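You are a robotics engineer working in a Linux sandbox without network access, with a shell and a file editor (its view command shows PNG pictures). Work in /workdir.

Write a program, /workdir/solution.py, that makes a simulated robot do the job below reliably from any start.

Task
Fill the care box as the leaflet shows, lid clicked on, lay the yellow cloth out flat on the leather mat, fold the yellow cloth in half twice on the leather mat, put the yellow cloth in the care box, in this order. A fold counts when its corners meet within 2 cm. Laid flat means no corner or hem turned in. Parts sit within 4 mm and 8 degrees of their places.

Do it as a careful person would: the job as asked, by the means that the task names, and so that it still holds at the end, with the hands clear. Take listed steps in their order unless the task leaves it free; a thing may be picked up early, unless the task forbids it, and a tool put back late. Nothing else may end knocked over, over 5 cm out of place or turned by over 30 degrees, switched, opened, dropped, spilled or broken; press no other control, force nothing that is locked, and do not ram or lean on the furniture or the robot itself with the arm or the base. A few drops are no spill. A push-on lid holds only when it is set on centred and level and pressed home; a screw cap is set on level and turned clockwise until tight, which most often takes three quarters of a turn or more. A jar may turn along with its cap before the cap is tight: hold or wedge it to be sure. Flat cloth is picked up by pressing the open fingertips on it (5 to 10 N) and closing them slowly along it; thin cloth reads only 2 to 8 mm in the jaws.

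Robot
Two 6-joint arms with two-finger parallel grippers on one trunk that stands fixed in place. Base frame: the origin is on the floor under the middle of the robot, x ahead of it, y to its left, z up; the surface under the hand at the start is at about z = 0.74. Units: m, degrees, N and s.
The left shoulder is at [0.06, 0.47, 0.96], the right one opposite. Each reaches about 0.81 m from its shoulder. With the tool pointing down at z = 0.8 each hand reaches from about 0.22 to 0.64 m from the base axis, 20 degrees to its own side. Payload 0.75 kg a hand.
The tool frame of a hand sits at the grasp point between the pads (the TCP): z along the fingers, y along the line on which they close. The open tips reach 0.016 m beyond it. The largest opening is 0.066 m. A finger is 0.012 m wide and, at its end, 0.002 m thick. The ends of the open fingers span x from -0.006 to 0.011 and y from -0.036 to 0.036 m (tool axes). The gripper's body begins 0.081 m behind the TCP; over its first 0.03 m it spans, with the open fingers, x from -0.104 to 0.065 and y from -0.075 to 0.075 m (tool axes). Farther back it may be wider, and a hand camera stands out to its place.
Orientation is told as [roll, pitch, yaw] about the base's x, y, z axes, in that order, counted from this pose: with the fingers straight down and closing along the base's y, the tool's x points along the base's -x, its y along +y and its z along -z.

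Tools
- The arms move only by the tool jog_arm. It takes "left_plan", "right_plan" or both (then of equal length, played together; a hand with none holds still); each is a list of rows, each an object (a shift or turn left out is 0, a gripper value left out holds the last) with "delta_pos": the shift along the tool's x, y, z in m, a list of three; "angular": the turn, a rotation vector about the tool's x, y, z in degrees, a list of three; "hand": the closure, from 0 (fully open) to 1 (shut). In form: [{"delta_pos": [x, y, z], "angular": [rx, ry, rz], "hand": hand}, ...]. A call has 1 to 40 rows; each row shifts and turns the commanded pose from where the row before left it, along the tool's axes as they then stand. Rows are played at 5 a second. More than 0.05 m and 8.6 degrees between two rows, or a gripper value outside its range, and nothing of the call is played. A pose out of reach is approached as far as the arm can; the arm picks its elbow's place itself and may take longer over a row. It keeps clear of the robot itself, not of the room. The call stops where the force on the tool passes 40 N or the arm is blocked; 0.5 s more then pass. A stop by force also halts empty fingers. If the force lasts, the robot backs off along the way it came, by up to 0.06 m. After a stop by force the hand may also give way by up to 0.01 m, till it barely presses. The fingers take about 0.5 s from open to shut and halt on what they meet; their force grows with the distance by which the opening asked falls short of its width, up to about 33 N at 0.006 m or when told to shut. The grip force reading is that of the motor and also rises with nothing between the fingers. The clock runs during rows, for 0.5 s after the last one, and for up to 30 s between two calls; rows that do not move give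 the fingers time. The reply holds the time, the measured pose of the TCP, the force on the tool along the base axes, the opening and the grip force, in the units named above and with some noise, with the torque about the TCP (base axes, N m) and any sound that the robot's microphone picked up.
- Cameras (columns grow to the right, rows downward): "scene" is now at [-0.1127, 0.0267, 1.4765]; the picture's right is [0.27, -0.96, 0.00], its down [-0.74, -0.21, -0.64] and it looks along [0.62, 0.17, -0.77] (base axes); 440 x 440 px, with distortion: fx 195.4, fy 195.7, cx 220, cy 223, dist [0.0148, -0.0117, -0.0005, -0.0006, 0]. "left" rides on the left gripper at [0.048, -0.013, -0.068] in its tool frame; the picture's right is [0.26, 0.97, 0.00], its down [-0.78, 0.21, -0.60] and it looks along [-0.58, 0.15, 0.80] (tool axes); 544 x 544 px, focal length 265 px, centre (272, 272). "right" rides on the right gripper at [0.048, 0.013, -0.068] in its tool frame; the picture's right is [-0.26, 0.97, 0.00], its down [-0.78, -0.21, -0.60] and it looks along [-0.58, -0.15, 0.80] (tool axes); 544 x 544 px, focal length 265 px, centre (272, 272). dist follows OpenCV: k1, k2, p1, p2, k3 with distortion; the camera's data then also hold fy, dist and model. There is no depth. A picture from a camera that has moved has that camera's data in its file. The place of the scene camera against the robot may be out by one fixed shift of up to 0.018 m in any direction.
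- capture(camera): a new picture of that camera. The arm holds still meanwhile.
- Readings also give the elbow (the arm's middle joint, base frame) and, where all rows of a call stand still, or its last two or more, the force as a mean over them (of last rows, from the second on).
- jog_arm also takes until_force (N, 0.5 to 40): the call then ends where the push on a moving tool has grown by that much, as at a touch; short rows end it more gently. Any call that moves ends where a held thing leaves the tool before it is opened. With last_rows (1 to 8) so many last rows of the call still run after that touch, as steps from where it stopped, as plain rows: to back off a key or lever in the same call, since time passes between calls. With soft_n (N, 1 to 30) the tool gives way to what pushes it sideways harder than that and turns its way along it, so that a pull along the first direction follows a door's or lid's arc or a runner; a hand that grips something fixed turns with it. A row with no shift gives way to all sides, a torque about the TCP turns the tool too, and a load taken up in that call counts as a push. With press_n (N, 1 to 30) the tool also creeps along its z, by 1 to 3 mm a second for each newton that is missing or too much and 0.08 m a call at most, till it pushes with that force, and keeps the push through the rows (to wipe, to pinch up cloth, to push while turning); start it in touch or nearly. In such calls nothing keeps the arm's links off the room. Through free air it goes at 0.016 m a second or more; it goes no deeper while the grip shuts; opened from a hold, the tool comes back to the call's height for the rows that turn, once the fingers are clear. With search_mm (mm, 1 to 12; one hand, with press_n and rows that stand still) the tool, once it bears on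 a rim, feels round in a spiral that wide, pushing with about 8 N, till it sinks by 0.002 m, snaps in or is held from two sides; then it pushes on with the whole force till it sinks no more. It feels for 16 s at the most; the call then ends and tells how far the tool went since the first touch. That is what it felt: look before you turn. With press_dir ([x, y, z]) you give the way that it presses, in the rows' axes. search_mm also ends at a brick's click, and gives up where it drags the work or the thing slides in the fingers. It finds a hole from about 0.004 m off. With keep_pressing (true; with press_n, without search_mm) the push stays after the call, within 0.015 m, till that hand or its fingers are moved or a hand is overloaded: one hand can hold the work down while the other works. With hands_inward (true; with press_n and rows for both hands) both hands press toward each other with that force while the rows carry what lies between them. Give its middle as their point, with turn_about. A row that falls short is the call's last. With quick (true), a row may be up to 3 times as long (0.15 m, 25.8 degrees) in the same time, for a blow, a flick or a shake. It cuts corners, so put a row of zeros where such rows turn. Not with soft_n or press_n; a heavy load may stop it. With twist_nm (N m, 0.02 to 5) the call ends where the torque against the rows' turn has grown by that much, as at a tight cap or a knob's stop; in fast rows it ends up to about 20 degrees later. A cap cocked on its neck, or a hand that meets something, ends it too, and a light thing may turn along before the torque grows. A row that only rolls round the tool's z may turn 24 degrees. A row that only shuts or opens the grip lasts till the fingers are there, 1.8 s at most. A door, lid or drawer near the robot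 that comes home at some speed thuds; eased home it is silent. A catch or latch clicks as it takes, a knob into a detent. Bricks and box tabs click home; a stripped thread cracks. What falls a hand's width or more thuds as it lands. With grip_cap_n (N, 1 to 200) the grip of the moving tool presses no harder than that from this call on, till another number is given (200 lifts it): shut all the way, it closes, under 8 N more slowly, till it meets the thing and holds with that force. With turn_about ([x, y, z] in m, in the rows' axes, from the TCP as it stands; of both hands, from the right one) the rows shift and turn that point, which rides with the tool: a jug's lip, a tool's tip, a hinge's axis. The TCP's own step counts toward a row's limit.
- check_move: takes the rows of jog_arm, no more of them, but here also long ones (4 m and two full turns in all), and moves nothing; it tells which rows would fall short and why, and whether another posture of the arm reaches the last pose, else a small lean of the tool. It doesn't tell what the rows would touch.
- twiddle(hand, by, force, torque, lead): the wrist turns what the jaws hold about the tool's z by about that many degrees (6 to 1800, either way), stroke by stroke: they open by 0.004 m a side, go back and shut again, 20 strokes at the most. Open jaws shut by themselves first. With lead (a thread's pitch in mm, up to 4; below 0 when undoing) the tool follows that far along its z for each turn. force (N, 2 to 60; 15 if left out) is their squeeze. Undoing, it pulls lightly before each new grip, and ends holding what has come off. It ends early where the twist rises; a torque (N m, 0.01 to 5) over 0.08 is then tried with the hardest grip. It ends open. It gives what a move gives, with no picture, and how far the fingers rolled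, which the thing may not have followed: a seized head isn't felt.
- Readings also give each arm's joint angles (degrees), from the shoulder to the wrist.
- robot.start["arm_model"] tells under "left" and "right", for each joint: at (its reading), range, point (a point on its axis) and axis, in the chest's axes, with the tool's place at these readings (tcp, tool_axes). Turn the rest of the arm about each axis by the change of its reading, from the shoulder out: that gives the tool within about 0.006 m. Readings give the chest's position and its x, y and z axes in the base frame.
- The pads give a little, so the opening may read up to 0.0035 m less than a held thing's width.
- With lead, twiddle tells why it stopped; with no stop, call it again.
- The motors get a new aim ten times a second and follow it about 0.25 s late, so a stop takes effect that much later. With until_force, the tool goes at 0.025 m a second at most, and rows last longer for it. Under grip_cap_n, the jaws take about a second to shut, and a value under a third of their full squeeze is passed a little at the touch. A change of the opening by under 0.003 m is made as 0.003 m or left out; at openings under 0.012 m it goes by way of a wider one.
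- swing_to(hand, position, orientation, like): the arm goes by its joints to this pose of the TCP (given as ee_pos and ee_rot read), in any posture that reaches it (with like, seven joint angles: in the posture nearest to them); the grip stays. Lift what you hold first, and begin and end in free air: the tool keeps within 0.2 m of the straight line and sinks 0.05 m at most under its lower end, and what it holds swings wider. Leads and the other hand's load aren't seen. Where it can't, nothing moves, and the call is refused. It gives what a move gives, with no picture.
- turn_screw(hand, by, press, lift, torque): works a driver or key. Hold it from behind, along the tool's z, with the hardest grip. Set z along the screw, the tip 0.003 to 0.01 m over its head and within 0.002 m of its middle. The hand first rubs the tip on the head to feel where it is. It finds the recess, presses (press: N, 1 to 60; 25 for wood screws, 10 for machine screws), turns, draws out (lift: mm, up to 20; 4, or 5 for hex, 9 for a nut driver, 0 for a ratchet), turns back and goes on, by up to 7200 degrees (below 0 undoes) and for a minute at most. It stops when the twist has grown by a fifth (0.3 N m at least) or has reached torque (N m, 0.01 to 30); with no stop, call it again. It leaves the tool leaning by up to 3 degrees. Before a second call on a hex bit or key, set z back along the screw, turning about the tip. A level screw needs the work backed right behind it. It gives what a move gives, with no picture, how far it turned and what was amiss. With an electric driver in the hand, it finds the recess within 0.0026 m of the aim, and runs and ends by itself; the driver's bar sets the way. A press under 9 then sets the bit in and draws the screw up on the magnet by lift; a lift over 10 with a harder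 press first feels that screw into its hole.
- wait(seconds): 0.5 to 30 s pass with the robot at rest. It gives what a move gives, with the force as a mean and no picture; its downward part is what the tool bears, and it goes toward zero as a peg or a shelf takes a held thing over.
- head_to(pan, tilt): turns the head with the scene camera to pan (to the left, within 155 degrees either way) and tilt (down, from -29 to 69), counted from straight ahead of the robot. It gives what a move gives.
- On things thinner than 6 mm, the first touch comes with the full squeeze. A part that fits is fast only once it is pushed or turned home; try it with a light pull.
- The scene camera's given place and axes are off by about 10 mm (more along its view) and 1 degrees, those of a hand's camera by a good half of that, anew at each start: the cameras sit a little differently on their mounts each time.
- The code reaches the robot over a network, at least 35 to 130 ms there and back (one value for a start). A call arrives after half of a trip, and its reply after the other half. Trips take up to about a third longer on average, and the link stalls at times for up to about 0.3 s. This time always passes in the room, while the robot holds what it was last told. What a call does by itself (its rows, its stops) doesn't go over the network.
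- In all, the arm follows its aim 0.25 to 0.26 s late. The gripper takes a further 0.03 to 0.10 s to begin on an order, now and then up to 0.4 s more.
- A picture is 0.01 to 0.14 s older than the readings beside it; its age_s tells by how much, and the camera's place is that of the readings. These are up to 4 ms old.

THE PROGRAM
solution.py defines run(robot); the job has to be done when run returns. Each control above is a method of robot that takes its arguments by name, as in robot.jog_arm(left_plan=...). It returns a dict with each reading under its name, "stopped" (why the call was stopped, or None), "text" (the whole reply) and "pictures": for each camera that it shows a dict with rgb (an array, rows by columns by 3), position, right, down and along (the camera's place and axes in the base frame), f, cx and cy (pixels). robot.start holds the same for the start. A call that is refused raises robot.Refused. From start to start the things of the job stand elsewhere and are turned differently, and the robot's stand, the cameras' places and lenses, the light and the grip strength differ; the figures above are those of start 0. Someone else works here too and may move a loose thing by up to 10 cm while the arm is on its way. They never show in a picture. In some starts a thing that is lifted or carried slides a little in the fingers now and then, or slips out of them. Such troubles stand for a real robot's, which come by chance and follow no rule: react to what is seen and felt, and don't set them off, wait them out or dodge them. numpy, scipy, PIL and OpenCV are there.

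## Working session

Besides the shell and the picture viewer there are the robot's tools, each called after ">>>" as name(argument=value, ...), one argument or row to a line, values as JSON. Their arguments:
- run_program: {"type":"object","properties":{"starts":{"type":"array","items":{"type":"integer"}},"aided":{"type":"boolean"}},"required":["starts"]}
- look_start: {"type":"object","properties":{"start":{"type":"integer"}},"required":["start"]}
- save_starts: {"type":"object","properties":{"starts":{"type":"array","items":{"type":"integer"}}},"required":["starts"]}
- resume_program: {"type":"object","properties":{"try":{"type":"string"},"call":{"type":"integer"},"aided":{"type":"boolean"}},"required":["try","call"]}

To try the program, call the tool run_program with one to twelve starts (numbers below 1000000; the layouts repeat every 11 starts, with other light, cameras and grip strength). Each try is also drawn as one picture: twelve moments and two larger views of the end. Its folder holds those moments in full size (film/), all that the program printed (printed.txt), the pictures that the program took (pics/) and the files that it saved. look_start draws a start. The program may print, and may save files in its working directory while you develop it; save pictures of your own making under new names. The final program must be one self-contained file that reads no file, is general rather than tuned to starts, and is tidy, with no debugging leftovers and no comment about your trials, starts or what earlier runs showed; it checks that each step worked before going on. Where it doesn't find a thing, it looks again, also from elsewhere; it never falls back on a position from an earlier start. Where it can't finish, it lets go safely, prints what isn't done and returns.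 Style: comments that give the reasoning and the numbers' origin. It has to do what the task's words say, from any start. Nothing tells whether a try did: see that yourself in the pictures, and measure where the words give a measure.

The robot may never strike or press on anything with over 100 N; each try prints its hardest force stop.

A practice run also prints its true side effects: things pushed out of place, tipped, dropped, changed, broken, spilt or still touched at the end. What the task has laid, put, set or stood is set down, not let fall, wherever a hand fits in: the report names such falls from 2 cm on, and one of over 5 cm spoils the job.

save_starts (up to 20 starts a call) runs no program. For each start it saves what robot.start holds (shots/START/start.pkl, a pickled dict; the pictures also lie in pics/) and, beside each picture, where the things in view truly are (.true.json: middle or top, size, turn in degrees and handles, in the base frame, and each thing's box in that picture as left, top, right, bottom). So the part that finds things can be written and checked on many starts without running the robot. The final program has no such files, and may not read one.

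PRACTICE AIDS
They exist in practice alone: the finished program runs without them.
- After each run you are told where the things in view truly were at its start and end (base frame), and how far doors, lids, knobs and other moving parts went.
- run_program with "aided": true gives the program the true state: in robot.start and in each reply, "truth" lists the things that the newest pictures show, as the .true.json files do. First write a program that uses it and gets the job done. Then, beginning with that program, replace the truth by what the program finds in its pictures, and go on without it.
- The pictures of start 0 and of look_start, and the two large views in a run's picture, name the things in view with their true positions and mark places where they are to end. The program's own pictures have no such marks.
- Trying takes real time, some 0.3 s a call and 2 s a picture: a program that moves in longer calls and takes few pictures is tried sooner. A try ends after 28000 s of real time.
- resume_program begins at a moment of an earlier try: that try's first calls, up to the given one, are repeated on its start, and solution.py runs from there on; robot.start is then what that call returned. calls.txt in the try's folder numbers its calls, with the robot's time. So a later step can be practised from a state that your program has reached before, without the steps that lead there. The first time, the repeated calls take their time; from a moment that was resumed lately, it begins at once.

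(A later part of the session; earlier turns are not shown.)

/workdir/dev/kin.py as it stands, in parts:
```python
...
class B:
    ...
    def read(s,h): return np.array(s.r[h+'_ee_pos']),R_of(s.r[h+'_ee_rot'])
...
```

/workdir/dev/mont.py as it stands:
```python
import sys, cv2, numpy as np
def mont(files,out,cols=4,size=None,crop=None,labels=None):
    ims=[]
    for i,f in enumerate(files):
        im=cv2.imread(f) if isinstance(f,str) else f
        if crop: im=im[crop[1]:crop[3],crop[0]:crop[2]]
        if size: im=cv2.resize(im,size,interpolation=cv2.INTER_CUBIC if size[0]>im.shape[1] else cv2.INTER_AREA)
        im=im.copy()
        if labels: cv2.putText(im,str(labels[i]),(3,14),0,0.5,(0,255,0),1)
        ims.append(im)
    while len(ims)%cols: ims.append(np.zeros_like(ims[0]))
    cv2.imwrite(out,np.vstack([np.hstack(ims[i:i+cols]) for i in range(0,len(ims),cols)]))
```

```bash
cd /workdir; ls runs/169_start210; ls runs/169_start210/pics | tail -4; tail -3 runs/169_start210/calls.txt; cat > dev/k10.py <<'E'
import sys,glob,json,cv2,numpy as np
sys.path.insert(0,'/workdir/dev')
from lib import mont
ims=[];lab=[];N=200
for s in sys.argv[1].split(','):
    fs=sorted(glob.glob(f'/workdir/runs/169_start{s}/pics/*_left.png'))[-int(sys.argv[2]):]
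    for f in fs:
        ims.append(cv2.resize(cv2.imread(f)[60:460,72:472],(N,N),interpolation=cv2.INTER_AREA)); lab.append(s+' '+f.split('/')[-1][:4])
mont(ims,'/workdir/dev/m.png',cols=int(sys.argv[3]),size=(N,N),labels=lab)
E
python3 dev/k10.py 202,204,210 16 8; sed -n '/def fill/,/def line_up/p' src/h_kit.py | grep -v 'note('
```

```text
calls.txt
film
film.png
pics
printed.txt
solution.py
680_left.json
680_left.png
683_left.json
683_left.png
637 835.6 s jog_arm
638 836.4 s jog_arm
639 837.9 s jog_arm
    def fill(self, part):
        """Puts one part in and checks it; whatever goes wrong, it is looked for and taken afresh."""
        for _ in range(6):
            try:
                self.place_box()
                self.look_round()
                self.body.heard = ""
                self.put_in(part)
                if part is LID and "snap" not in self.body.heard:
                    self.press_lid()
                if self.is_in(part) and (part is not LID or "snap" in self.body.heard):
                    return
                if "snap" in self.body.heard and part is LID:
                    break                       # taking the lid again would pull the tin out with it
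                self.last_seen[part.name] = np.array([*self.seat(part), self.eyes.box[3], 0, 0])
            except Miss as miss:
                print(f"{miss}; trying again")
                self.body.back_off(*HANDS)
        raise Trouble(f"the {part.name} is not in its place")
```

View /workdir/dev/m.png

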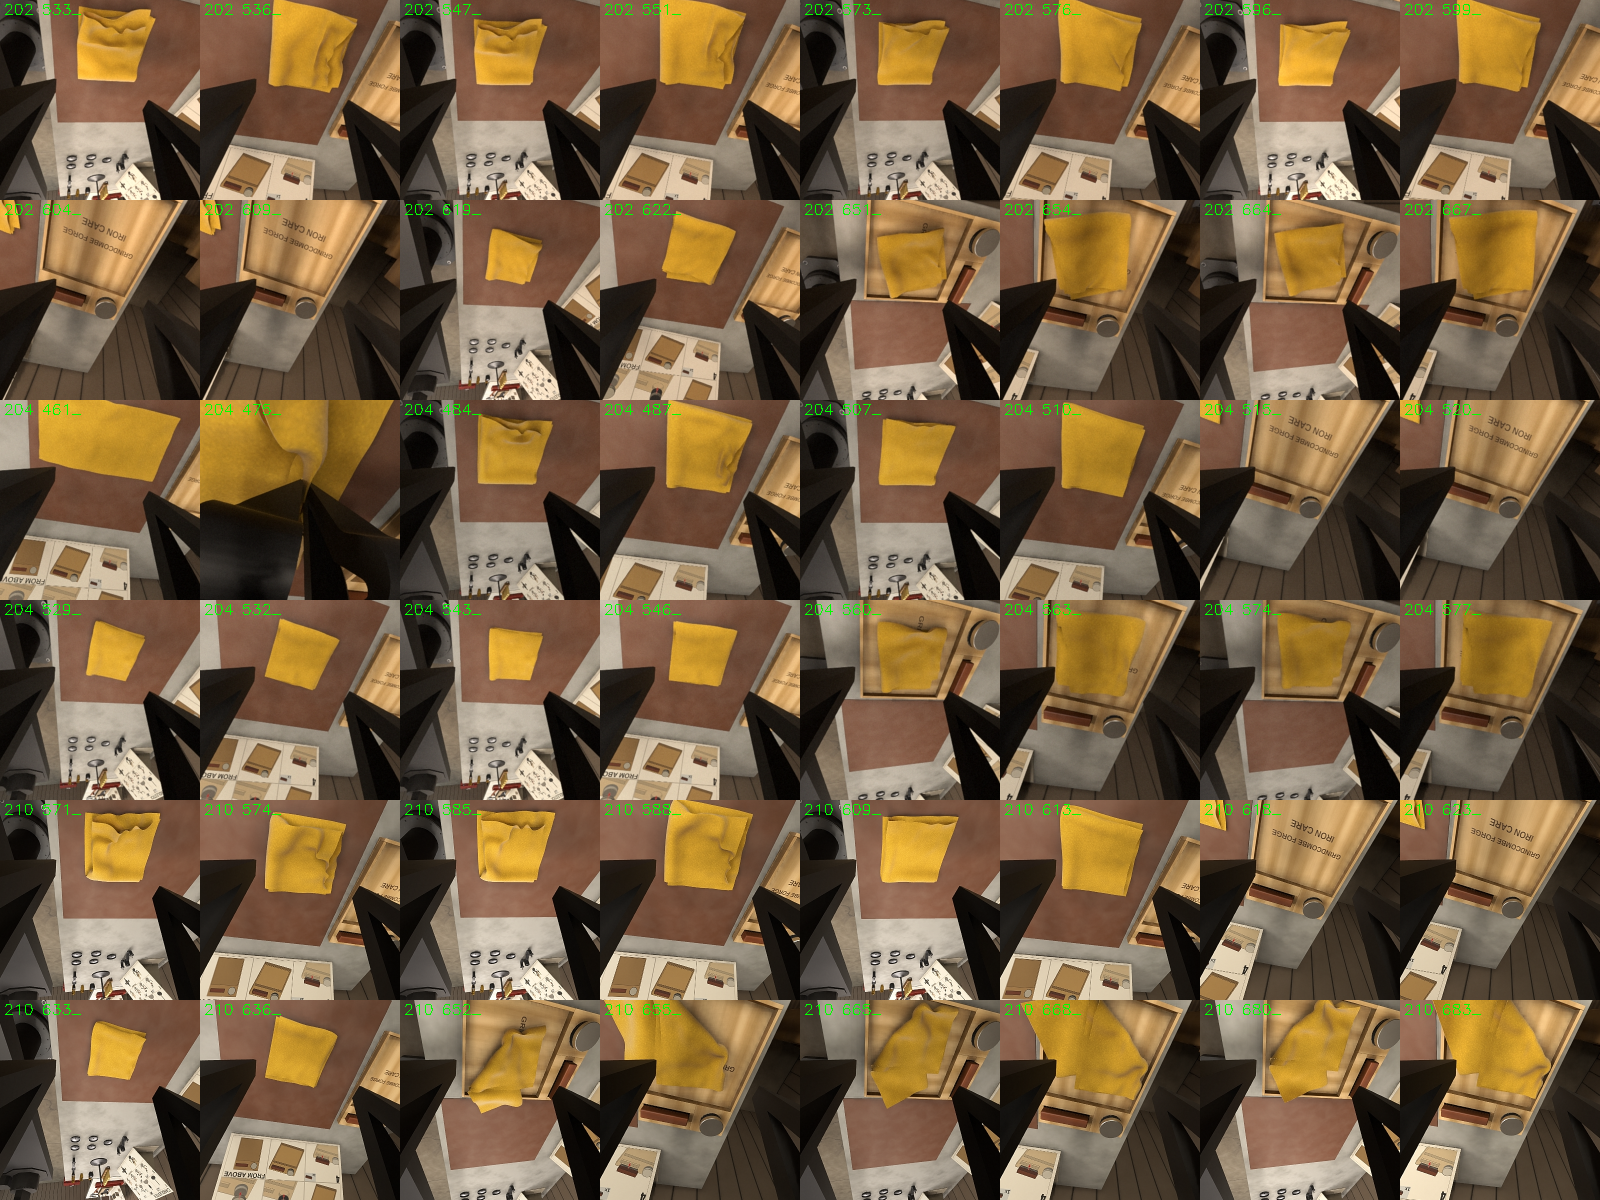

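```bash
cd /workdir; ls src; grep -n "def stow" -A75 src/*.py | cut -d- -f3- | head -130; grep -n "def fill" -A45 src/*.py | cut -d- -f3-
```

```text
a_geometry.py
b_motion.py
c_vision.py
d_things.py
d_tparts.py
e_survey.py
f_eyes.py
g_cloth_vision.py
h_kit.py
i_cloth.py
z_run.py
src/i_cloth.py:674:    def stow(self, sheet):
        """Drags the cloth into the tray by its first fold: held at any other edge, its layers shift."""
        tray = placed(self.eyes.find_box(), [*TRAY, BOX_FLOOR - BOX_HEIGHT])
        place = np.array([tray[0], self.middle[1] + 0.03, sheet.centre[2]])
        sheet = self.turn_to(sheet, place, -90, 0)
        probe("turned")
        way = [[tray[0], place[1] + 0.09, self.z + 0.042], tray + [0, -0.09, 0.04], tray + [0, -0.02, 0.035], tray + [0, 0.045, 0.017]]
        for tries_left in (2, 1, 0):
            try:
                self.take_edge(sheet, lambda now: (now.edge(now.centre, now.left), -now.left), 0.003, 0.045)
                self.carry(*({"left": at_tips(point, attitude(0))} for point in way), step=0.015)
                break
            except Miss as miss:
                self.recover(miss)
                sheet = self.look(place, 0.36, place[2] - self.z)
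                if not tries_left or norm(sheet.centre - place) > 0.04:     # on the box's rim, it cannot be ploughed up
                    raise
        self.let_go(["left"], 0.03, 0.0)
        for _ in range(3):
            sheet = self.look(tray, 0.28, tray[2] - self.z + 0.005)
            tell("stowed", sheet)
            gap = at_height(tray - sheet.centre, 0)
            if norm(gap) < 0.012:
                break
            start = sheet.centre + 0.03 * unit(gap)
            self.slide(start, start + gap, -90)
        probe("stowed")
        if abs((sheet.outline - tray) @ about_z(self.eyes.box[3]))[:, :2].max() > TRAY_SIZE[0] / 2:
            raise Trouble("the cloth does not lie in the tray")
src/h_kit.py:369:    def fill(self, part):
        """Puts one part in and checks it; whatever goes wrong, it is looked for and taken afresh."""
        for _ in range(6):
            try:
                self.place_box()
                self.look_round()
                self.body.heard = ""
                self.put_in(part)
                if part is LID and "snap" not in self.body.heard:
                    self.press_lid()
                if self.is_in(part) and (part is not LID or "snap" in self.body.heard):
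                    return
                if "snap" in self.body.heard and part is LID:
                    break                       # taking the lid again would pull the tin out with it
                self.last_seen[part.name] = np.array([*self.seat(part), self.eyes.box[3], 0, 0])
            except Miss as miss:
                print(f"{miss}; trying again")
                self.body.back_off(*HANDS)
        raise Trouble(f"the {part.name} is not in its place")
```

```bash
cd /workdir; grep -n "def take_edge" -A75 src/*.py | cut -d- -f3- ; ls -t tries 2>/dev/null | head -3; ls -td */ | head
```

```text
src/i_cloth.py:599:    def take_edge(self, sheet, where, step, opening, thickest=np.inf):
        """Ploughs up the edge that `where` picks on a sheet, as (point, inward).  Returns the sheet as it lay.

        A grip thicker than `thickest` holds a rolled-up edge, and is made once more with the inner finger lighter.
        """
        steps_left = [step, step - 0.001, step + 0.0015]
        while steps_left:
            edge, inward = where(sheet)
            if self.plough(edge, inward, steps_left.pop(0), opening):
                if self.body.width("left") < thickest:
                    return sheet
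                self.unplough(inward, opening)
                steps_left, thickest = [step + 0.001, step, step - 0.001], np.inf
            self.give_up_grip("left")
            sheet = self.look(sheet.centre, 0.34, sheet.centre[2] - self.z)
            probe("back")
        raise Miss("the folded cloth was not gripped")

    def fold_twice(self, sheet):
        """Takes both layers at the right end and lays them on the left end."""
        sheet = self.take_edge(sheet, lambda now: (now.edge(now.corners[1] - 0.07 * now.ahead, -now.left), now.left),
                               0.0035, 0.05, thickest=0.0067)
        body, left, ahead, corner = self.body, sheet.left, sheet.ahead, self.near_corner(sheet)
        probe("shut")
        snap("shut")
        start, axes = body.fingertips("left"), body.pose("left")[1]
        end = sheet.edge(sheet.corners[2] - 0.068 * ahead, left)
        goal = end - 0.04 * left + 0.016 * UP

        def on_arc(t, lean):
            tips = start + (goal - start) * (1 - np.cos(np.pi * t)) / 2 + 0.08 * np.sin(np.pi * t) * UP
            turned = rot(-np.radians(lean) * ahead) @ axes
            return {"left": (tips - TIP * turned[:, 2], turned)}

        # The lean in mid-air tips the loose corners over to the proper side.
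        self.carry(*(on_arc(t, np.interp(t, [0, 0.45, 0.6], [0, 45, 0])) for t in np.linspace(0.05, 1, 20)), step=0.015)
        body.settle("left", within=0.002, tries=2)
        probe("landed")
        snap("landed")
        # The lower half may have been dragged along.
        shift, turn = self.moved_edge(end, left)
        along = np.clip((self.near_corner(sheet) - corner) @ ahead, -0.02, 0.02)
        note("   EDGE", round(1000 * shift, 1), round(turn, 1), round(1000 * along, 1))
        goal = goal + shift * left + (along + np.radians(turn) * 0.04) * ahead
        left, ahead, axes = (about_z(turn) @ way for way in (left, ahead, axes))
        self.carry(on_arc(1, 0), on_arc(1, 49), step=0.01)
        self.unhand("left", left)
        sheet = self.look(sheet.centre + 0.07 * left, 0.28, 0.004)
        probe("mid")
        tell("laid", sheet)
        sheet = self.smooth(sheet)
        if sheet.is_creased():
            probe("creased")
            sheet = self.smooth(sheet)
        tell("twice", sheet)
        probe("end")
        return sheet

    def is_packet(self, sheet):
        """An even packet covers 0.23 to 0.25 of the cloth's area; halves that lie over 0.02 askew cover 0.255 and more."""
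        return (sheet.is_rectangle(0.145, 0.145, 0.02) and sheet.angles.max() < 128 and 0.225 < sheet.share < 0.2545
                and not sheet.is_creased())

    def fold(self):
        """Lays the cloth out and folds it; while there is time, an uneven fold is opened and made afresh."""
        while True:
            try:
                sheet = self.fold_twice(self.fold_once(self.lay_out()))
                if self.is_packet(sheet) or self.is_late():
                    return sheet
                print("the second fold is uneven; trying again")
            except Miss as miss:
                self.recover(miss)

    # -- into the box ------------------------------------------------------------
    def stow(self, sheet):
dev/
runs/
src/
shots/
pics/
start0/
```

```bash
cd /workdir; ls runs | tail -5; R=$(ls -td runs/* | head -1); ls $R | head -20; cat dev/k10.py; grep -n "def plough" -A50 src/i_cloth.py | cut -d- -f2-
```

```text
169_start207
169_start208
169_start209
169_start210
169_start211
calls.txt
film
film.png
pics
printed.txt
solution.py
import sys,glob,json,cv2,numpy as np
sys.path.insert(0,'/workdir/dev')
from lib import mont
ims=[];lab=[];N=200
for s in sys.argv[1].split(','):
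    fs=sorted(glob.glob(f'/workdir/runs/169_start{s}/pics/*_left.png'))[-int(sys.argv[2]):]
    for f in fs:
        ims.append(cv2.resize(cv2.imread(f)[60:460,72:472],(N,N),interpolation=cv2.INTER_AREA)); lab.append(s+' '+f.split('/')[-1][:4])
mont(ims,'/workdir/dev/m.png',cols=int(sys.argv[3]),size=(N,N),labels=lab)
83:    def plough(self, edge, inward, step, opening):
        """Grips all layers at an edge; a pinch from above takes only the top one.

        One finger stands still on the cloth and pins its layers.  The other, lower by
        `step`, comes along the mat and ploughs the edge up against it.
        """
        yaw = 45 * self.body.arms["left"].sign
        pose = self.touching("left", at_height(edge, self.z + step / 2) + (opening / 2 - 0.005) * inward,
                             yaw + wrap(bearing(inward) + 90 - yaw, 180))
        self.seat("left", self.tipped(pose, inward, step / opening), opening, 0.0013, 7)
        self.gather("left", opening, 0.0, 0.6 * opening * inward, 7, 200)
        return self.holds("left")

    def unplough(self, inward, opening):
        """Opens the pressed fingers about the inner one, so that the outer one draws the edge out flat again."""
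        self.body.set_opening(["left"], 0.012, grip_cap_n=200)
        self.body.press("left", 5, [{}] * 2)
        self.gather("left", 0.012, opening, (0.012 - opening) / 2 * inward, 5, 200)

    def give_up_grip(self, hand):
        self.body.shift(hand, 0.035 * UP, step=0.015)
        self.body.set_opening([hand], MAX_OPEN, grip_cap_n=200)

    def rub(self, hand, force, *way, step=0.006):
        """Presses on where the hand stands, and goes on pressing through some poses."""
        body, poses = self.body, []
        body.press(hand, force + 3, [{}] * 4)   # the joints' friction may pass for a lighter touch
        for pose in way:
            poses += body.line(hand, poses[-1] if poses else body.aim[hand], pose, step, turn=6)
        body.press(hand, force, body.rows(hand, poses))

    def carry(self, *way, step=0.02):
        """Moves the hands that hold the cloth through {hand: pose} way points."""
        body, hands = self.body, list(way[0])
        for _ in range(2):                      # a row may fall short at a joint's limit; the rest of the way is tried again
            if len(hands) == 2:
                body.move_both(*way, step=step)
            else:
                body.move(hands[0], *(goal[hands[0]] for goal in way), step=step)
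            if not all(self.holds(hand) for hand in hands):
                raise Miss("the cloth slipped")
            if not (body.state["stopped"] or body.short):
                return
            way = way[np.argmin([norm(goal[hands[0]][0] - body.aim[hands[0]][0]) for goal in way]):]
        raise Miss("the hand's way was blocked")

    def let_go(self, hands, opening, back, rise=0.05):
        """Opens the fingers slowly, draws them out along their length, and rises upright."""
        body, plans = self.body, {}
        body.set_opening(hands, opening, 3)
        for hand in hands:
```

```bash
cd /workdir; grep -n "def put_in" -A95 src/h_kit.py | cut -d- -f2-; cat src/z_run.py
```

```text
308:    def put_in(self, part):
        body, eyes = self.body, self.eyes
        self.fetch(part)
        start, depth = body.aim["left"], 0.009 if part is LID else BOX_HEIGHT - BOX_FLOOR
        yaw = eyes.box[3] + (0 if part.length else 90)
        pose = grip_pose(part, self.seat(part), attitude(yaw))
        over = raised(pose, depth + 0.02)
        beside = np.array([over[0][0] - 0.05, eyes.box[1] - BOX_SIZE[0] / 2 - 0.08, over[0][2]]), over[1]
        if start[0][1] < beside[0][1]:          # low over the free mat, where a slip does no harm
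            self.carry("left", part, raised(start, 0.011), (at_height(beside[0], start[0][2] + 0.011), over[1]), beside)
        else:
            self.carry("left", part, (at_height(start[0], max(start[0][2], over[0][2])), start[1]))
        body.settle("left", within=0.004)       # the load may hold it down, and it has to clear the box
        self.carry("left", part, over, raised(pose, depth + 0.009))
        for along in (0, 0, 0.003, -0.003) if part.length else (0, 0, 0):       # the brush's lengthwise place is the least sure
            body.settle("left", within=0.002, tries=2)
            pose = self.line_up(part, yaw)
            if pose is None or not self.holds("left", part):
                break
            pose = pose[0] + along * heading(yaw), pose[1]
            if self.lower_in(part, pose, depth):
                body.back_off("left")
                return
            self.carry("left", part, raised(pose, depth + 0.009), step=0.008)
        if self.holds("left", part):            # it sits askew in the fingers, or the box is not where it was
            goal = self.stand_pose("left", part, 0)
            self.carry("left", part, raised(body.aim["left"], 0.025))
            self.carry("left", part, (at_height(goal[0], body.aim["left"][0][2]), goal[1]))
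            self.set_down("left", part, goal, attitude_parts(goal[1])[0])
        raise Miss(f"the {part.name} did not go in")

    def is_in(self, part):
        """Looks down on the part's place, from two sides if need be."""
        body, eyes = self.body, self.eyes
        for yaw in (-45, 0):
            if yaw == 0:
                eyes.find_box()
            body.travel("left", *at_tips(self.seat(part) + 0.06 * UP, attitude(eyes.box[3] + 90 + yaw)), opening=MAX_OPEN)
            view = eyes.shoot("left")
            box = eyes.fit_box(view, eyes.box, least=30)
            if box is not None:
                eyes.box = box
                seat = self.seat(part)
                place, share = part.measure(view, seat, 0.01, (box[3],))
                note("   check", part.name, (1000 * (place[:3] - seat)).round(1), place[3:].round(1), round(share, 2), round(part.looks_right(view, place), 2))
                if share * part.looks_right(view, place) > 0.45 and norm((place[:3] - seat) * [1, 1, 0.5]) < 0.0045:
                    return True
        return False

    def press_lid(self):
        """Presses the lid's middle with the shut fingertips."""
        body = self.body
        pose = at_tips(self.seat(LID) - 0.002 * heading(0), attitude(0))     # the hand gives way outwards
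        body.travel("left", *raised(pose, 0.025), opening=0.0)
        body.lower("left", raised(pose, 0.004), above=0.006)
        for force in (15, 28):
            if "snap" not in body.heard:
                body.press("left", force, [{}] * 8)
        body.shift("left", 0.06 * UP, step=0.02)
        body.back_off("left")

    def fill(self, part):
        """Puts one part in and checks it; whatever goes wrong, it is looked for and taken afresh."""
        for _ in range(6):
            try:
                self.place_box()
                self.look_round()
                self.body.heard = ""
                self.put_in(part)
                if part is LID and "snap" not in self.body.heard:
                    self.press_lid()
                if self.is_in(part) and (part is not LID or "snap" in self.body.heard):
                    return
                if "snap" in self.body.heard and part is LID:
                    break                       # taking the lid again would pull the tin out with it
                self.last_seen[part.name] = np.array([*self.seat(part), self.eyes.box[3], 0, 0])
            except Miss as miss:
                print(f"{miss}; trying again")
                self.body.back_off(*HANDS)
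        raise Trouble(f"the {part.name} is not in its place")
# ----------------------------------------------------------------------------
# The job
# ----------------------------------------------------------------------------
def run(robot):
    body = Body(robot)
    eyes = Eyes(body)
    to_do, cloth = ["the tin", "the lid", "the brush", "folding the cloth evenly", "the cloth into the box"], None
    try:
        eyes.survey()
        kit = Kit(body, eyes)
        for part in (TIN, LID, BRUSH):
            kit.fill(part)
            to_do.pop(0)
        cloth = Cloth(body, eyes)
        sheet = cloth.fold()
        if cloth.is_packet(sheet):
            to_do.pop(0)
        kit.place_box()                         # it may have been moved meanwhile
        cloth.stow(sheet)
        to_do.pop()
    except (Trouble, Miss, robot.Refused) as trouble:
        print(f"Stopped: {trouble}.")
        if cloth:
            cloth.put_down()
        else:
            body.back_off(*HANDS)
    body.park()
    print(f"Not done: {', '.join(to_do)}." if to_do else "The job is done.")
```

```bash
cd /workdir; for s in 200 201 205 208 204 210 202 203 206; do echo == $s; python3 - <<E
import re
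L=open('runs/169_start$s/calls.txt').read().splitlines()
print(len(L))
for l in L[-45:]:
    if 'press_n' in l or 'width' in l: print(l[:170])
E
done | head -60; tail -5 runs/169_start210/calls.txt | cut -c1-400; cat runs/169_start207/printed.txt; grep -n "def fetch" -B2 -A60 src/h_kit.py | cut -d- -f2-
```

```text
== 200
533
== 201
523
== 205
564
== 208
514
== 204
535
== 210
639
== 202
623
== 203
569
== 206
585
635 834.0 s capture
636 834.9 s jog_arm
637 835.6 s jog_arm
638 836.4 s jog_arm
639 837.9 s jog_arm
the brush slipped; trying again
the brush was not gripped; trying again
the brush was not gripped; trying again
the brush was not gripped; trying again
the brush slipped; trying again
the brush slipped; trying again
Stopped: the brush is not in its place.
Not done: the brush, folding the cloth evenly, the cloth into the box.
        return self.set_down("right", BRUSH, goal, out)

244:    def fetch(self, part):
        """Ends with the part upright in the left hand."""
        for _ in range(5):
            form, place, hand, pose = self.find(part)
            upright = attitude_parts(pose[1])[1] < 1
            if upright and form is FALLEN_BRUSH:
                self.stand_up(place, pose)
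                continue
            if upright and part.length:         # a little off its middle, both ends are in the picture
                pose = pose[0] + 0.006 * pose[1][:, 0], pose[1]
            self.take(hand, form, pose)
            if upright:
                return
            self.bring_near(hand, form, place)
        raise Miss(f"the {part.name} could not be brought within reach")

    # -- putting a part in -----------------------------------------------------
    def seat(self, part):
        """Where the middle of the part's top belongs.  The lid's top is 0.002 thick."""
        height = TIN.height + 0.002 if part is LID else part.height
        return placed(self.eyes.box, [*(SLOT if part.length else POCKET), height - BOX_HEIGHT + BOX_FLOOR + 0.001])

    def line_up(self, part, yaw):
        """Sees the held part and the box in one picture.  Returns the pose that seats it, or None."""
        eyes = self.eyes
        view = eyes.shoot("left")
        box = eyes.fit_box(view, eyes.box)
        held, share = part.measure_held(view)
        note("   held", (1000 * held[:3]).round(1), held[3:].round(), round(share, 2), box is None or ((box - eyes.box)[:4] * [1e3, 1e3, 1e3, 1]).round(1))
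        if share < 0.45 or abs(held[5]) > 12 or (box is None and not part.length):
            return None
        if not part.length:                     # the brush hides its slot, but has room to spare in it
            eyes.box = box
        axes = attitude(yaw) @ FINGERS_DOWN @ frame(held)[1].T @ FINGERS_DOWN
        pose = self.seat(part) - axes @ FINGERS_DOWN @ held[:3], axes
        return pose if pose[0][2] - TIP > eyes.box[2] + 0.0005 else None       # slid up so far, the fingers would bear

    def lower_in(self, part, seated, depth):
        """Lowers a part that is lined up.  Returns whether it went down.

        The tin and the lid have under a millimetre of play.  Tipped, they dip one
        edge past the rim while still 0.004 off; drawn against the rim they centre
        themselves, and are then set level.
        """
        body, side = self.body, unit(at_height(seated[1][:, 1], 0))      # `side` points to the bench
        low_edge = self.seat(part) + (depth - part.height) * UP - part.width / 2 * side
        start = raised(seated, depth)

        def tipped(angle, aside, sunk):
            turn = rot(np.radians(angle) * np.cross(side, UP))
            return low_edge + turn @ (start[0] - low_edge) + aside * side - sunk * UP, turn @ start[1]

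        angle, aside = (0, 0) if part.length else (7, 0.004 if part is TIN else -0.004)
        body.move("left", tipped(angle, aside, -0.003), step=0.004)
        body.settle("left", within=0.001)
        body.move("left", tipped(angle, aside, 0.005), tipped(angle, -0.7 * aside, 0.005),
                  tipped(angle / 2, -0.5 * aside, 0.006), tipped(0, -0.4 * aside, 0.007), tipped(0, 0, 0.009), step=0.002)
        note("   hook", ((body.pose("left")[0] - body.aim["left"][0]) * 1000).round(1))
        if body.pose("left")[0][2] > start[0][2] - 0.004:
            return False
        body.move("left", raised(seated, -0.003), step=0.003)
```

```bash
cd /workdir; sed -n 120,243p src/h_kit.py; python3 dev/k10.py 207 42 7
```

```text
                    break
        if not options:
            raise Miss(f"the {part.name} is out of reach")
        return min(options, key=lambda o: o[0] + 1500 * self.clutter.lift_over(
            o[2][0] + HAND_SPOTS @ o[2][1].T, part, place))[1:]

    def hover(self, part, place):
        """Looks at the part from right above its grip.  Returns its form and place, the hand and its pose."""
        body, form, hand = self.body, part, None
        for _ in range(4):
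            before, (hand, pose) = hand, self.best_grip(form, place)
            if before not in (None, hand):
                body.park(before)
            body.travel(hand, *raised(pose, form.hold + 0.04), opening=MAX_OPEN)
            found = self.eyes.identify(part, self.eyes.shoot(hand), place, self.missed)
            if found is None:
                break
            form, place = found
            new_hand, new_pose = self.best_grip(form, place)
            if new_hand == hand and norm(new_pose[0] - pose[0]) < 0.015 and norm(rot_vec(new_pose[1] @ pose[1].T)) < 0.4:
                return form, place, hand, new_pose
        body.park()
        return None

    def find(self, part):
        """Tries where the part was last seen, then the scene picture, then the hand cameras' wider views."""
        def places():
            if part.name in self.last_seen:
                yield self.last_seen.pop(part.name)
            yield from self.eyes.candidates(part, [self.look_round()], 2)
            yield from self.eyes.candidates(part, self.eyes.wide_views() + [self.look_round()], 4)
        for place in places():
            try:
                found = self.hover(part, place)
            except Miss:
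                continue
            if found:
                return found
        raise Miss(f"the {part.name} was not found within reach")

    def holds(self, hand, part):
        # The pads give, so the opening reads up to 0.0035 less than the width.
        return -0.0035 < self.body.width(hand) - part.width < 0.001 and self.body.state[hand + "_finger_force"] > 8

    def take(self, hand, part, pose):
        body = self.body
        body.move(hand, raised(pose, part.hold + 0.012), step=0.02)
        body.settle(hand)
        if body.lower(hand, pose):
            raise Miss(f"the fingers came down on the {part.name}")
        body.settle(hand, within=0.001, tries=2)
        body.shut(hand, 20 if part is LID else 200)
        self.missed = None if self.holds(hand, part) else part       # seen from its bristles' side, a fallen brush seems to stand
        if self.missed:
            raise Miss(f"the {part.name} was not gripped")

    def carry(self, hand, part, *way, step=0.025):
        if self.body.move(hand, *way, step=step) or not self.holds(hand, part):
            raise Miss(f"the {part.name} slipped")

    def set_down(self, hand, part, pose, yaw):
        body = self.body
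        self.carry(hand, part, raised(pose, 0.005), step=0.015)
        body.settle(hand, within=0.002)
        body.move(hand, raised(pose, -0.001))
        body.back_off(hand)
        self.last_seen[part.name] = np.array([*(self.stand + part.height * UP), yaw, 0, 0])
        if hand == "right":
            body.park(hand)

    def bring_near(self, hand, part, place):
        """Carries a part to the free spot, no higher than the things on the way ask for."""
        start = self.body.aim[hand]
        goal = self.stand_pose(hand, part, attitude_parts(start[1])[1])
        arm, routes = self.body.arms[hand], []
        rim = circle((0, 0), max(part.width, part.length or 0) / 2 + 0.005, 0, 12)[0]
        for bow in (0, 0.04, -0.04, 0.08):
            middle = (start[0] + goal[0]) / 2
            out = arm.outward(middle)           # from here on the hand leans in the arm's plane
            middle = middle + bow * heading(out), attitude(out, attitude_parts(start[1])[1], out)
            poses = self.body.line(hand, start, middle, 0.02) + self.body.line(hand, middle, goal, 0.02)
            spots = [np.r_[pos + HAND_SPOTS @ axes.T, at_height(pos, TABLE_Z) + rim] for pos, axes in poses]
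            lift = max(self.clutter.lift_over(np.concatenate(spots), part, place), 0.011,
                       max(self.eyes.ground(pos) for pos, _ in poses) - TABLE_Z + 0.009)
            if bow == 0 or arm.reaches(*middle):
                routes.append((lift + 0.05 * abs(bow), [raised(pose, lift) for pose in (start, middle, goal)]))
        self.carry(hand, part, *min(routes, key=lambda route: route[0])[1])
        self.set_down(hand, part, goal, attitude_parts(goal[1])[0])

    def stand_up(self, place, pose):
        """Rights a fallen brush: each hand rolls 45 degrees, and the right one takes its back from the left."""
        body, yaw = self.body, attitude_parts(pose[1])[0]
        if abs(wrap(yaw - place[3])) > 90:      # the wrist cannot turn to it yet
            self.take("left", FALLEN_BRUSH, pose)
            return self.bring_near("left", FALLEN_BRUSH, place)
        self.take("left", FALLEN_BRUSH, (pose[0] + 0.025 * heading(yaw), pose[1]))
        top, rolled = self.stand + 0.05 * UP, attitude(0, 45, -90)
        lying = rolled @ FINGERS_DOWN           # the fallen brush's axes, as held
        held = at_tips(top + lying @ [0.025, 0, -FALLEN_BRUSH.hold], rolled)
        self.carry("left", FALLEN_BRUSH, raised(body.aim["left"], 0.03), raised(held, 0.01), held)
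        body.settle("left")
        back = top + lying @ [-0.025, -FALLEN_BRUSH.width / 2, -FALLEN_BRUSH.height / 2]
        standing, leant = attitude(0, 45, 90) @ FINGERS_DOWN, attitude(0, 25, 0)
        meet = at_tips(back + standing @ [0, 0, -BRUSH.hold], standing @ leant)
        away = meet[0] + 0.05 * standing[:, 2], meet[1]
        body.travel("right", *away, opening=0.05)
        body.settle("right")
        body.move("right", meet, step=0.012)
        body.settle("right")
        body.shut("right", 200)
        if not self.holds("right", BRUSH):
            body.set_opening(["right"], 0.05)
            body.move("right", away, step=0.015)
            body.park("right")
            self.set_down("left", FALLEN_BRUSH, grip_pose(FALLEN_BRUSH, self.stand + [0.025, 0, 0.024], attitude(0)), 0)
            raise Miss("the brush was not handed over")
        body.set_opening(["left"], 0.055)
        body.shift("left", 0.06 * lying[:, 2], step=0.015)
        body.park("left")
        out = body.arms["right"].outward(self.stand)
        goal = grip_pose(BRUSH, self.stand + BRUSH.height * UP - 0.025 * heading(out), attitude(out, 25, out))
        self.carry("right", BRUSH, raised(goal, 0.02))
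        return self.set_down("right", BRUSH, goal, out)
```

View /workdir/dev/m.png

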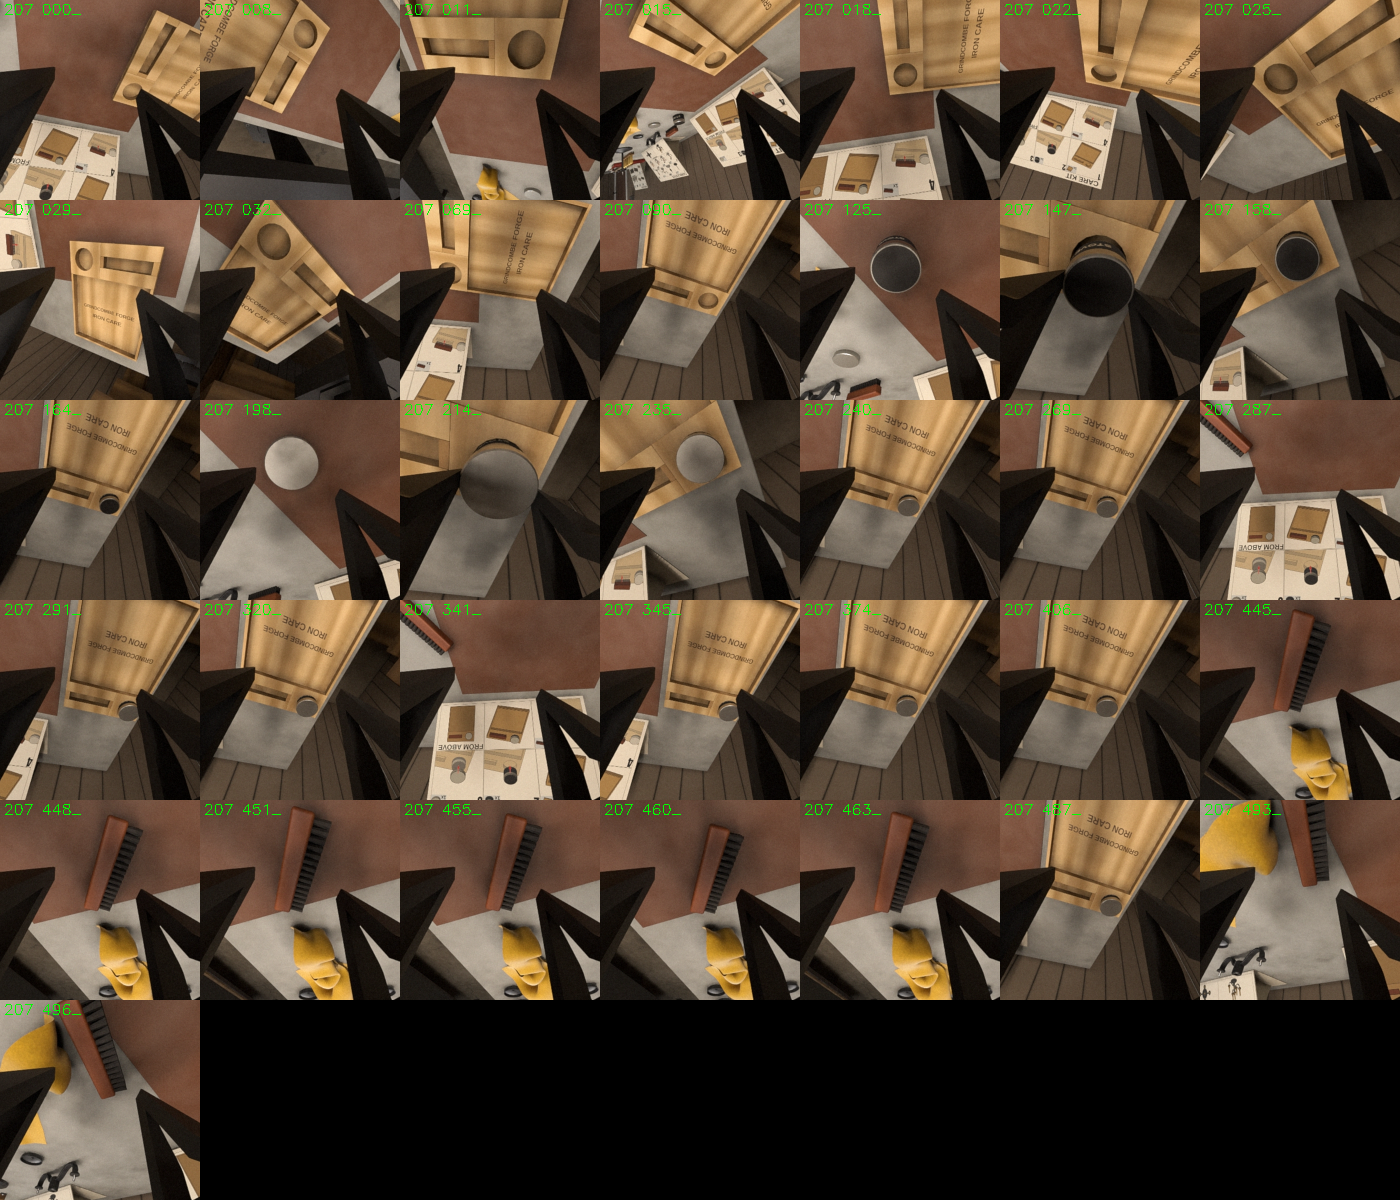

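```bash
cd /workdir; grep -l "stowed" runs/*/printed.txt | sort -V | tail -30 | tr '\n' ' '; for f in $(grep -l "stowed" runs/*/printed.txt | sort -V | tail -14); do echo == $f; grep -A14 "turned" $f | tail -15| cut -c1-150 | grep -i "turned\|stowed\|width\|hold\|gather\|grip" | head -6; done; grep -n "def holds" -A6 src/i_cloth.py;  grep -n "def gather" -A22 src/i_cloth.py
```

```text
43:    def holds(self, hand):
44-        return 0.0007 < self.body.width(hand) < 0.025
45-
46-    def seat(self, hand, pose, opening, within, force=7):
47-        """Presses the open fingertips on the cloth; again, if the joints give way along their closing line."""
48-        body, (pos, axes) = self.body, pose
49-        # Pressing tips the hand away from the shoulder by a degree, which would unload the farther finger.
60:    def gather(self, hand, start, end, shift, force, squeeze):
61-        """Moves the pressed fingers slowly from one opening to another, while the hand shifts."""
62-        body = self.body
63-        (pos, axes), steps = body.aim[hand], np.linspace(0, 1, 1 + int(np.ceil(abs(start - end) / 0.0072)))[1:]
64-        rows = body.rows(hand, [(pos + t * shift, axes) for t in steps])
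65-        for row, t in zip(rows, steps):
66-            row["hand"] = 1 - (start + t * (end - start)) / MAX_OPEN
67-        stopped = body.press(hand, force, rows + [{}], grip_cap_n=squeeze)
68-        # A pleat that settles reads as a slip, and ends the call before the fingers are shut.
69-        if not end and (stopped or body.width(hand) > 0.006):
70-            body.press(hand, force, [{"hand": 1.0}, {}, {}], grip_cap_n=200)
71-        note("   width", body.width(hand))
72-
73-    def tipped(self, pose, inward, slope):
74-        """The pose, rolled so that the outer one of the open fingers is the lower one."""
75-        return at_tips(pose[0] + pose[1] @ PAD, rot(slope * np.cross(inward, UP)) @ pose[1])
76-
77-    def pinch(self, hand, pose, within=0.0013, force=7):
78-        """Raises a pleat of the top layer and grips it."""
79-        self.seat(hand, pose, GATHER, within, force)
80-        self.gather(hand, GATHER, 0.0, np.zeros(3), force, SQUEEZE)
81-        return self.holds(hand)
82-
```

```bash
cd /workdir; cat runs/169_start210/printed.txt runs/169_start204/printed.txt runs/169_start209/printed.txt runs/169_start211/printed.txt; python3 dev/k10.py 200,201,208,204,210 5 5; grep -n "PATIENCE" src/*.py
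```

```text
the brush slipped; trying again
Stopped: the cloth does not lie in the tray.
Not done: the cloth into the box.
The job is done.
the cloth slipped; trying again
a corner of the cloth was lost from sight; trying again
the cloth stays tangled; trying again
Stopped: the cloth could not be laid out flat.
Not done: folding the cloth evenly, the cloth into the box.
the lid was not gripped; trying again
the first fold is uneven; trying again
Stopped: the cloth could not be laid out flat.
Not done: folding the cloth evenly, the cloth into the box.
src/i_cloth.py:11:PATIENCE = 280           # seconds of work on the cloth after which it is not laid out afresh
src/i_cloth.py:22:        self.left_as, self.give_up_at = "heaped", body.state["time"] + PATIENCE
```

View /workdir/dev/m.png

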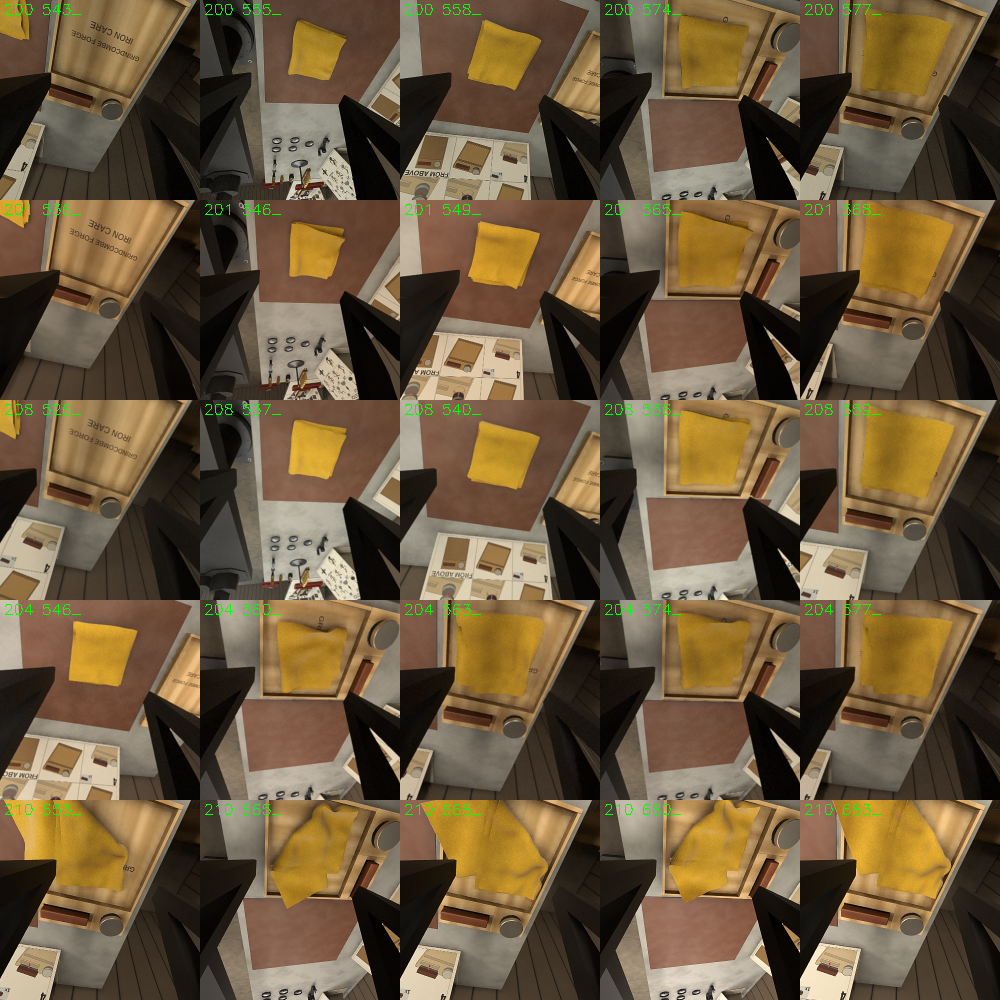

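```bash
cd /workdir; ls runs | wc -l; ls runs | head -3; grep -rl "stowed" --include=*.txt . | head -20; grep -n -i "stow\|four layers\|4 layers" dev/*.md dev/*.txt 2>/dev/null | head; ls dev/*.md dev/*.txt 2>/dev/null; cat runs/169_start210/pics/655_left.json | head -c 600; grep -h -B3 "PROBE shut\|^shut\| shut" runs/168_start*/printed.txt | grep width | awk '{print $2}' | sort -n | tr '\n' ' '
```

```text
506
002_start1
003_start0
004_start1
./dev/i_cloth_v3.txt
./dev/i_cloth_v2.txt
./dev/i_cloth_v1.txt
./runs/159_start9/notes.txt
./runs/159_start10/notes.txt
./runs/160_start28/notes.txt
./runs/102_start10/notes.txt
./runs/154_start12/notes.txt
./runs/092_start2/notes.txt
./runs/160_start26/notes.txt
./runs/159_start3/notes.txt
./runs/160_start25/notes.txt
./runs/160_start23/notes.txt
./runs/159_start2/notes.txt
./runs/093_start2/notes.txt
./runs/159_start8/notes.txt
./runs/160_start22/notes.txt
./runs/072_start2/notes.txt
./runs/154_start8/notes.txt
./runs/160_start33/notes.txt
dev/i_cloth_v1.txt:338:    def stow(self, sheet):
dev/i_cloth_v1.txt:361:            tell("stowed", sheet)
dev/i_cloth_v2.txt:366:    def stow(self, sheet):
dev/i_cloth_v2.txt:384:            tell("stowed", sheet)
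dev/i_cloth_v3.txt:392:    def stow(self, sheet):
dev/i_cloth_v3.txt:410:            tell("stowed", sheet)
dev/i_cloth_v1.txt
dev/i_cloth_v2.txt
dev/i_cloth_v3.txt
dev/queue.txt
{"position": [0.359, 0.4896, 1.0238], "right": [-0.2251, 0.9734, 0.0437], "down": [0.8064, 0.1609, 0.5691], "along": [0.5469, 0.1633, -0.8212], "f": 264.7, "cx": 272.0, "cy": 272.0, "age_s": 0.118}
```

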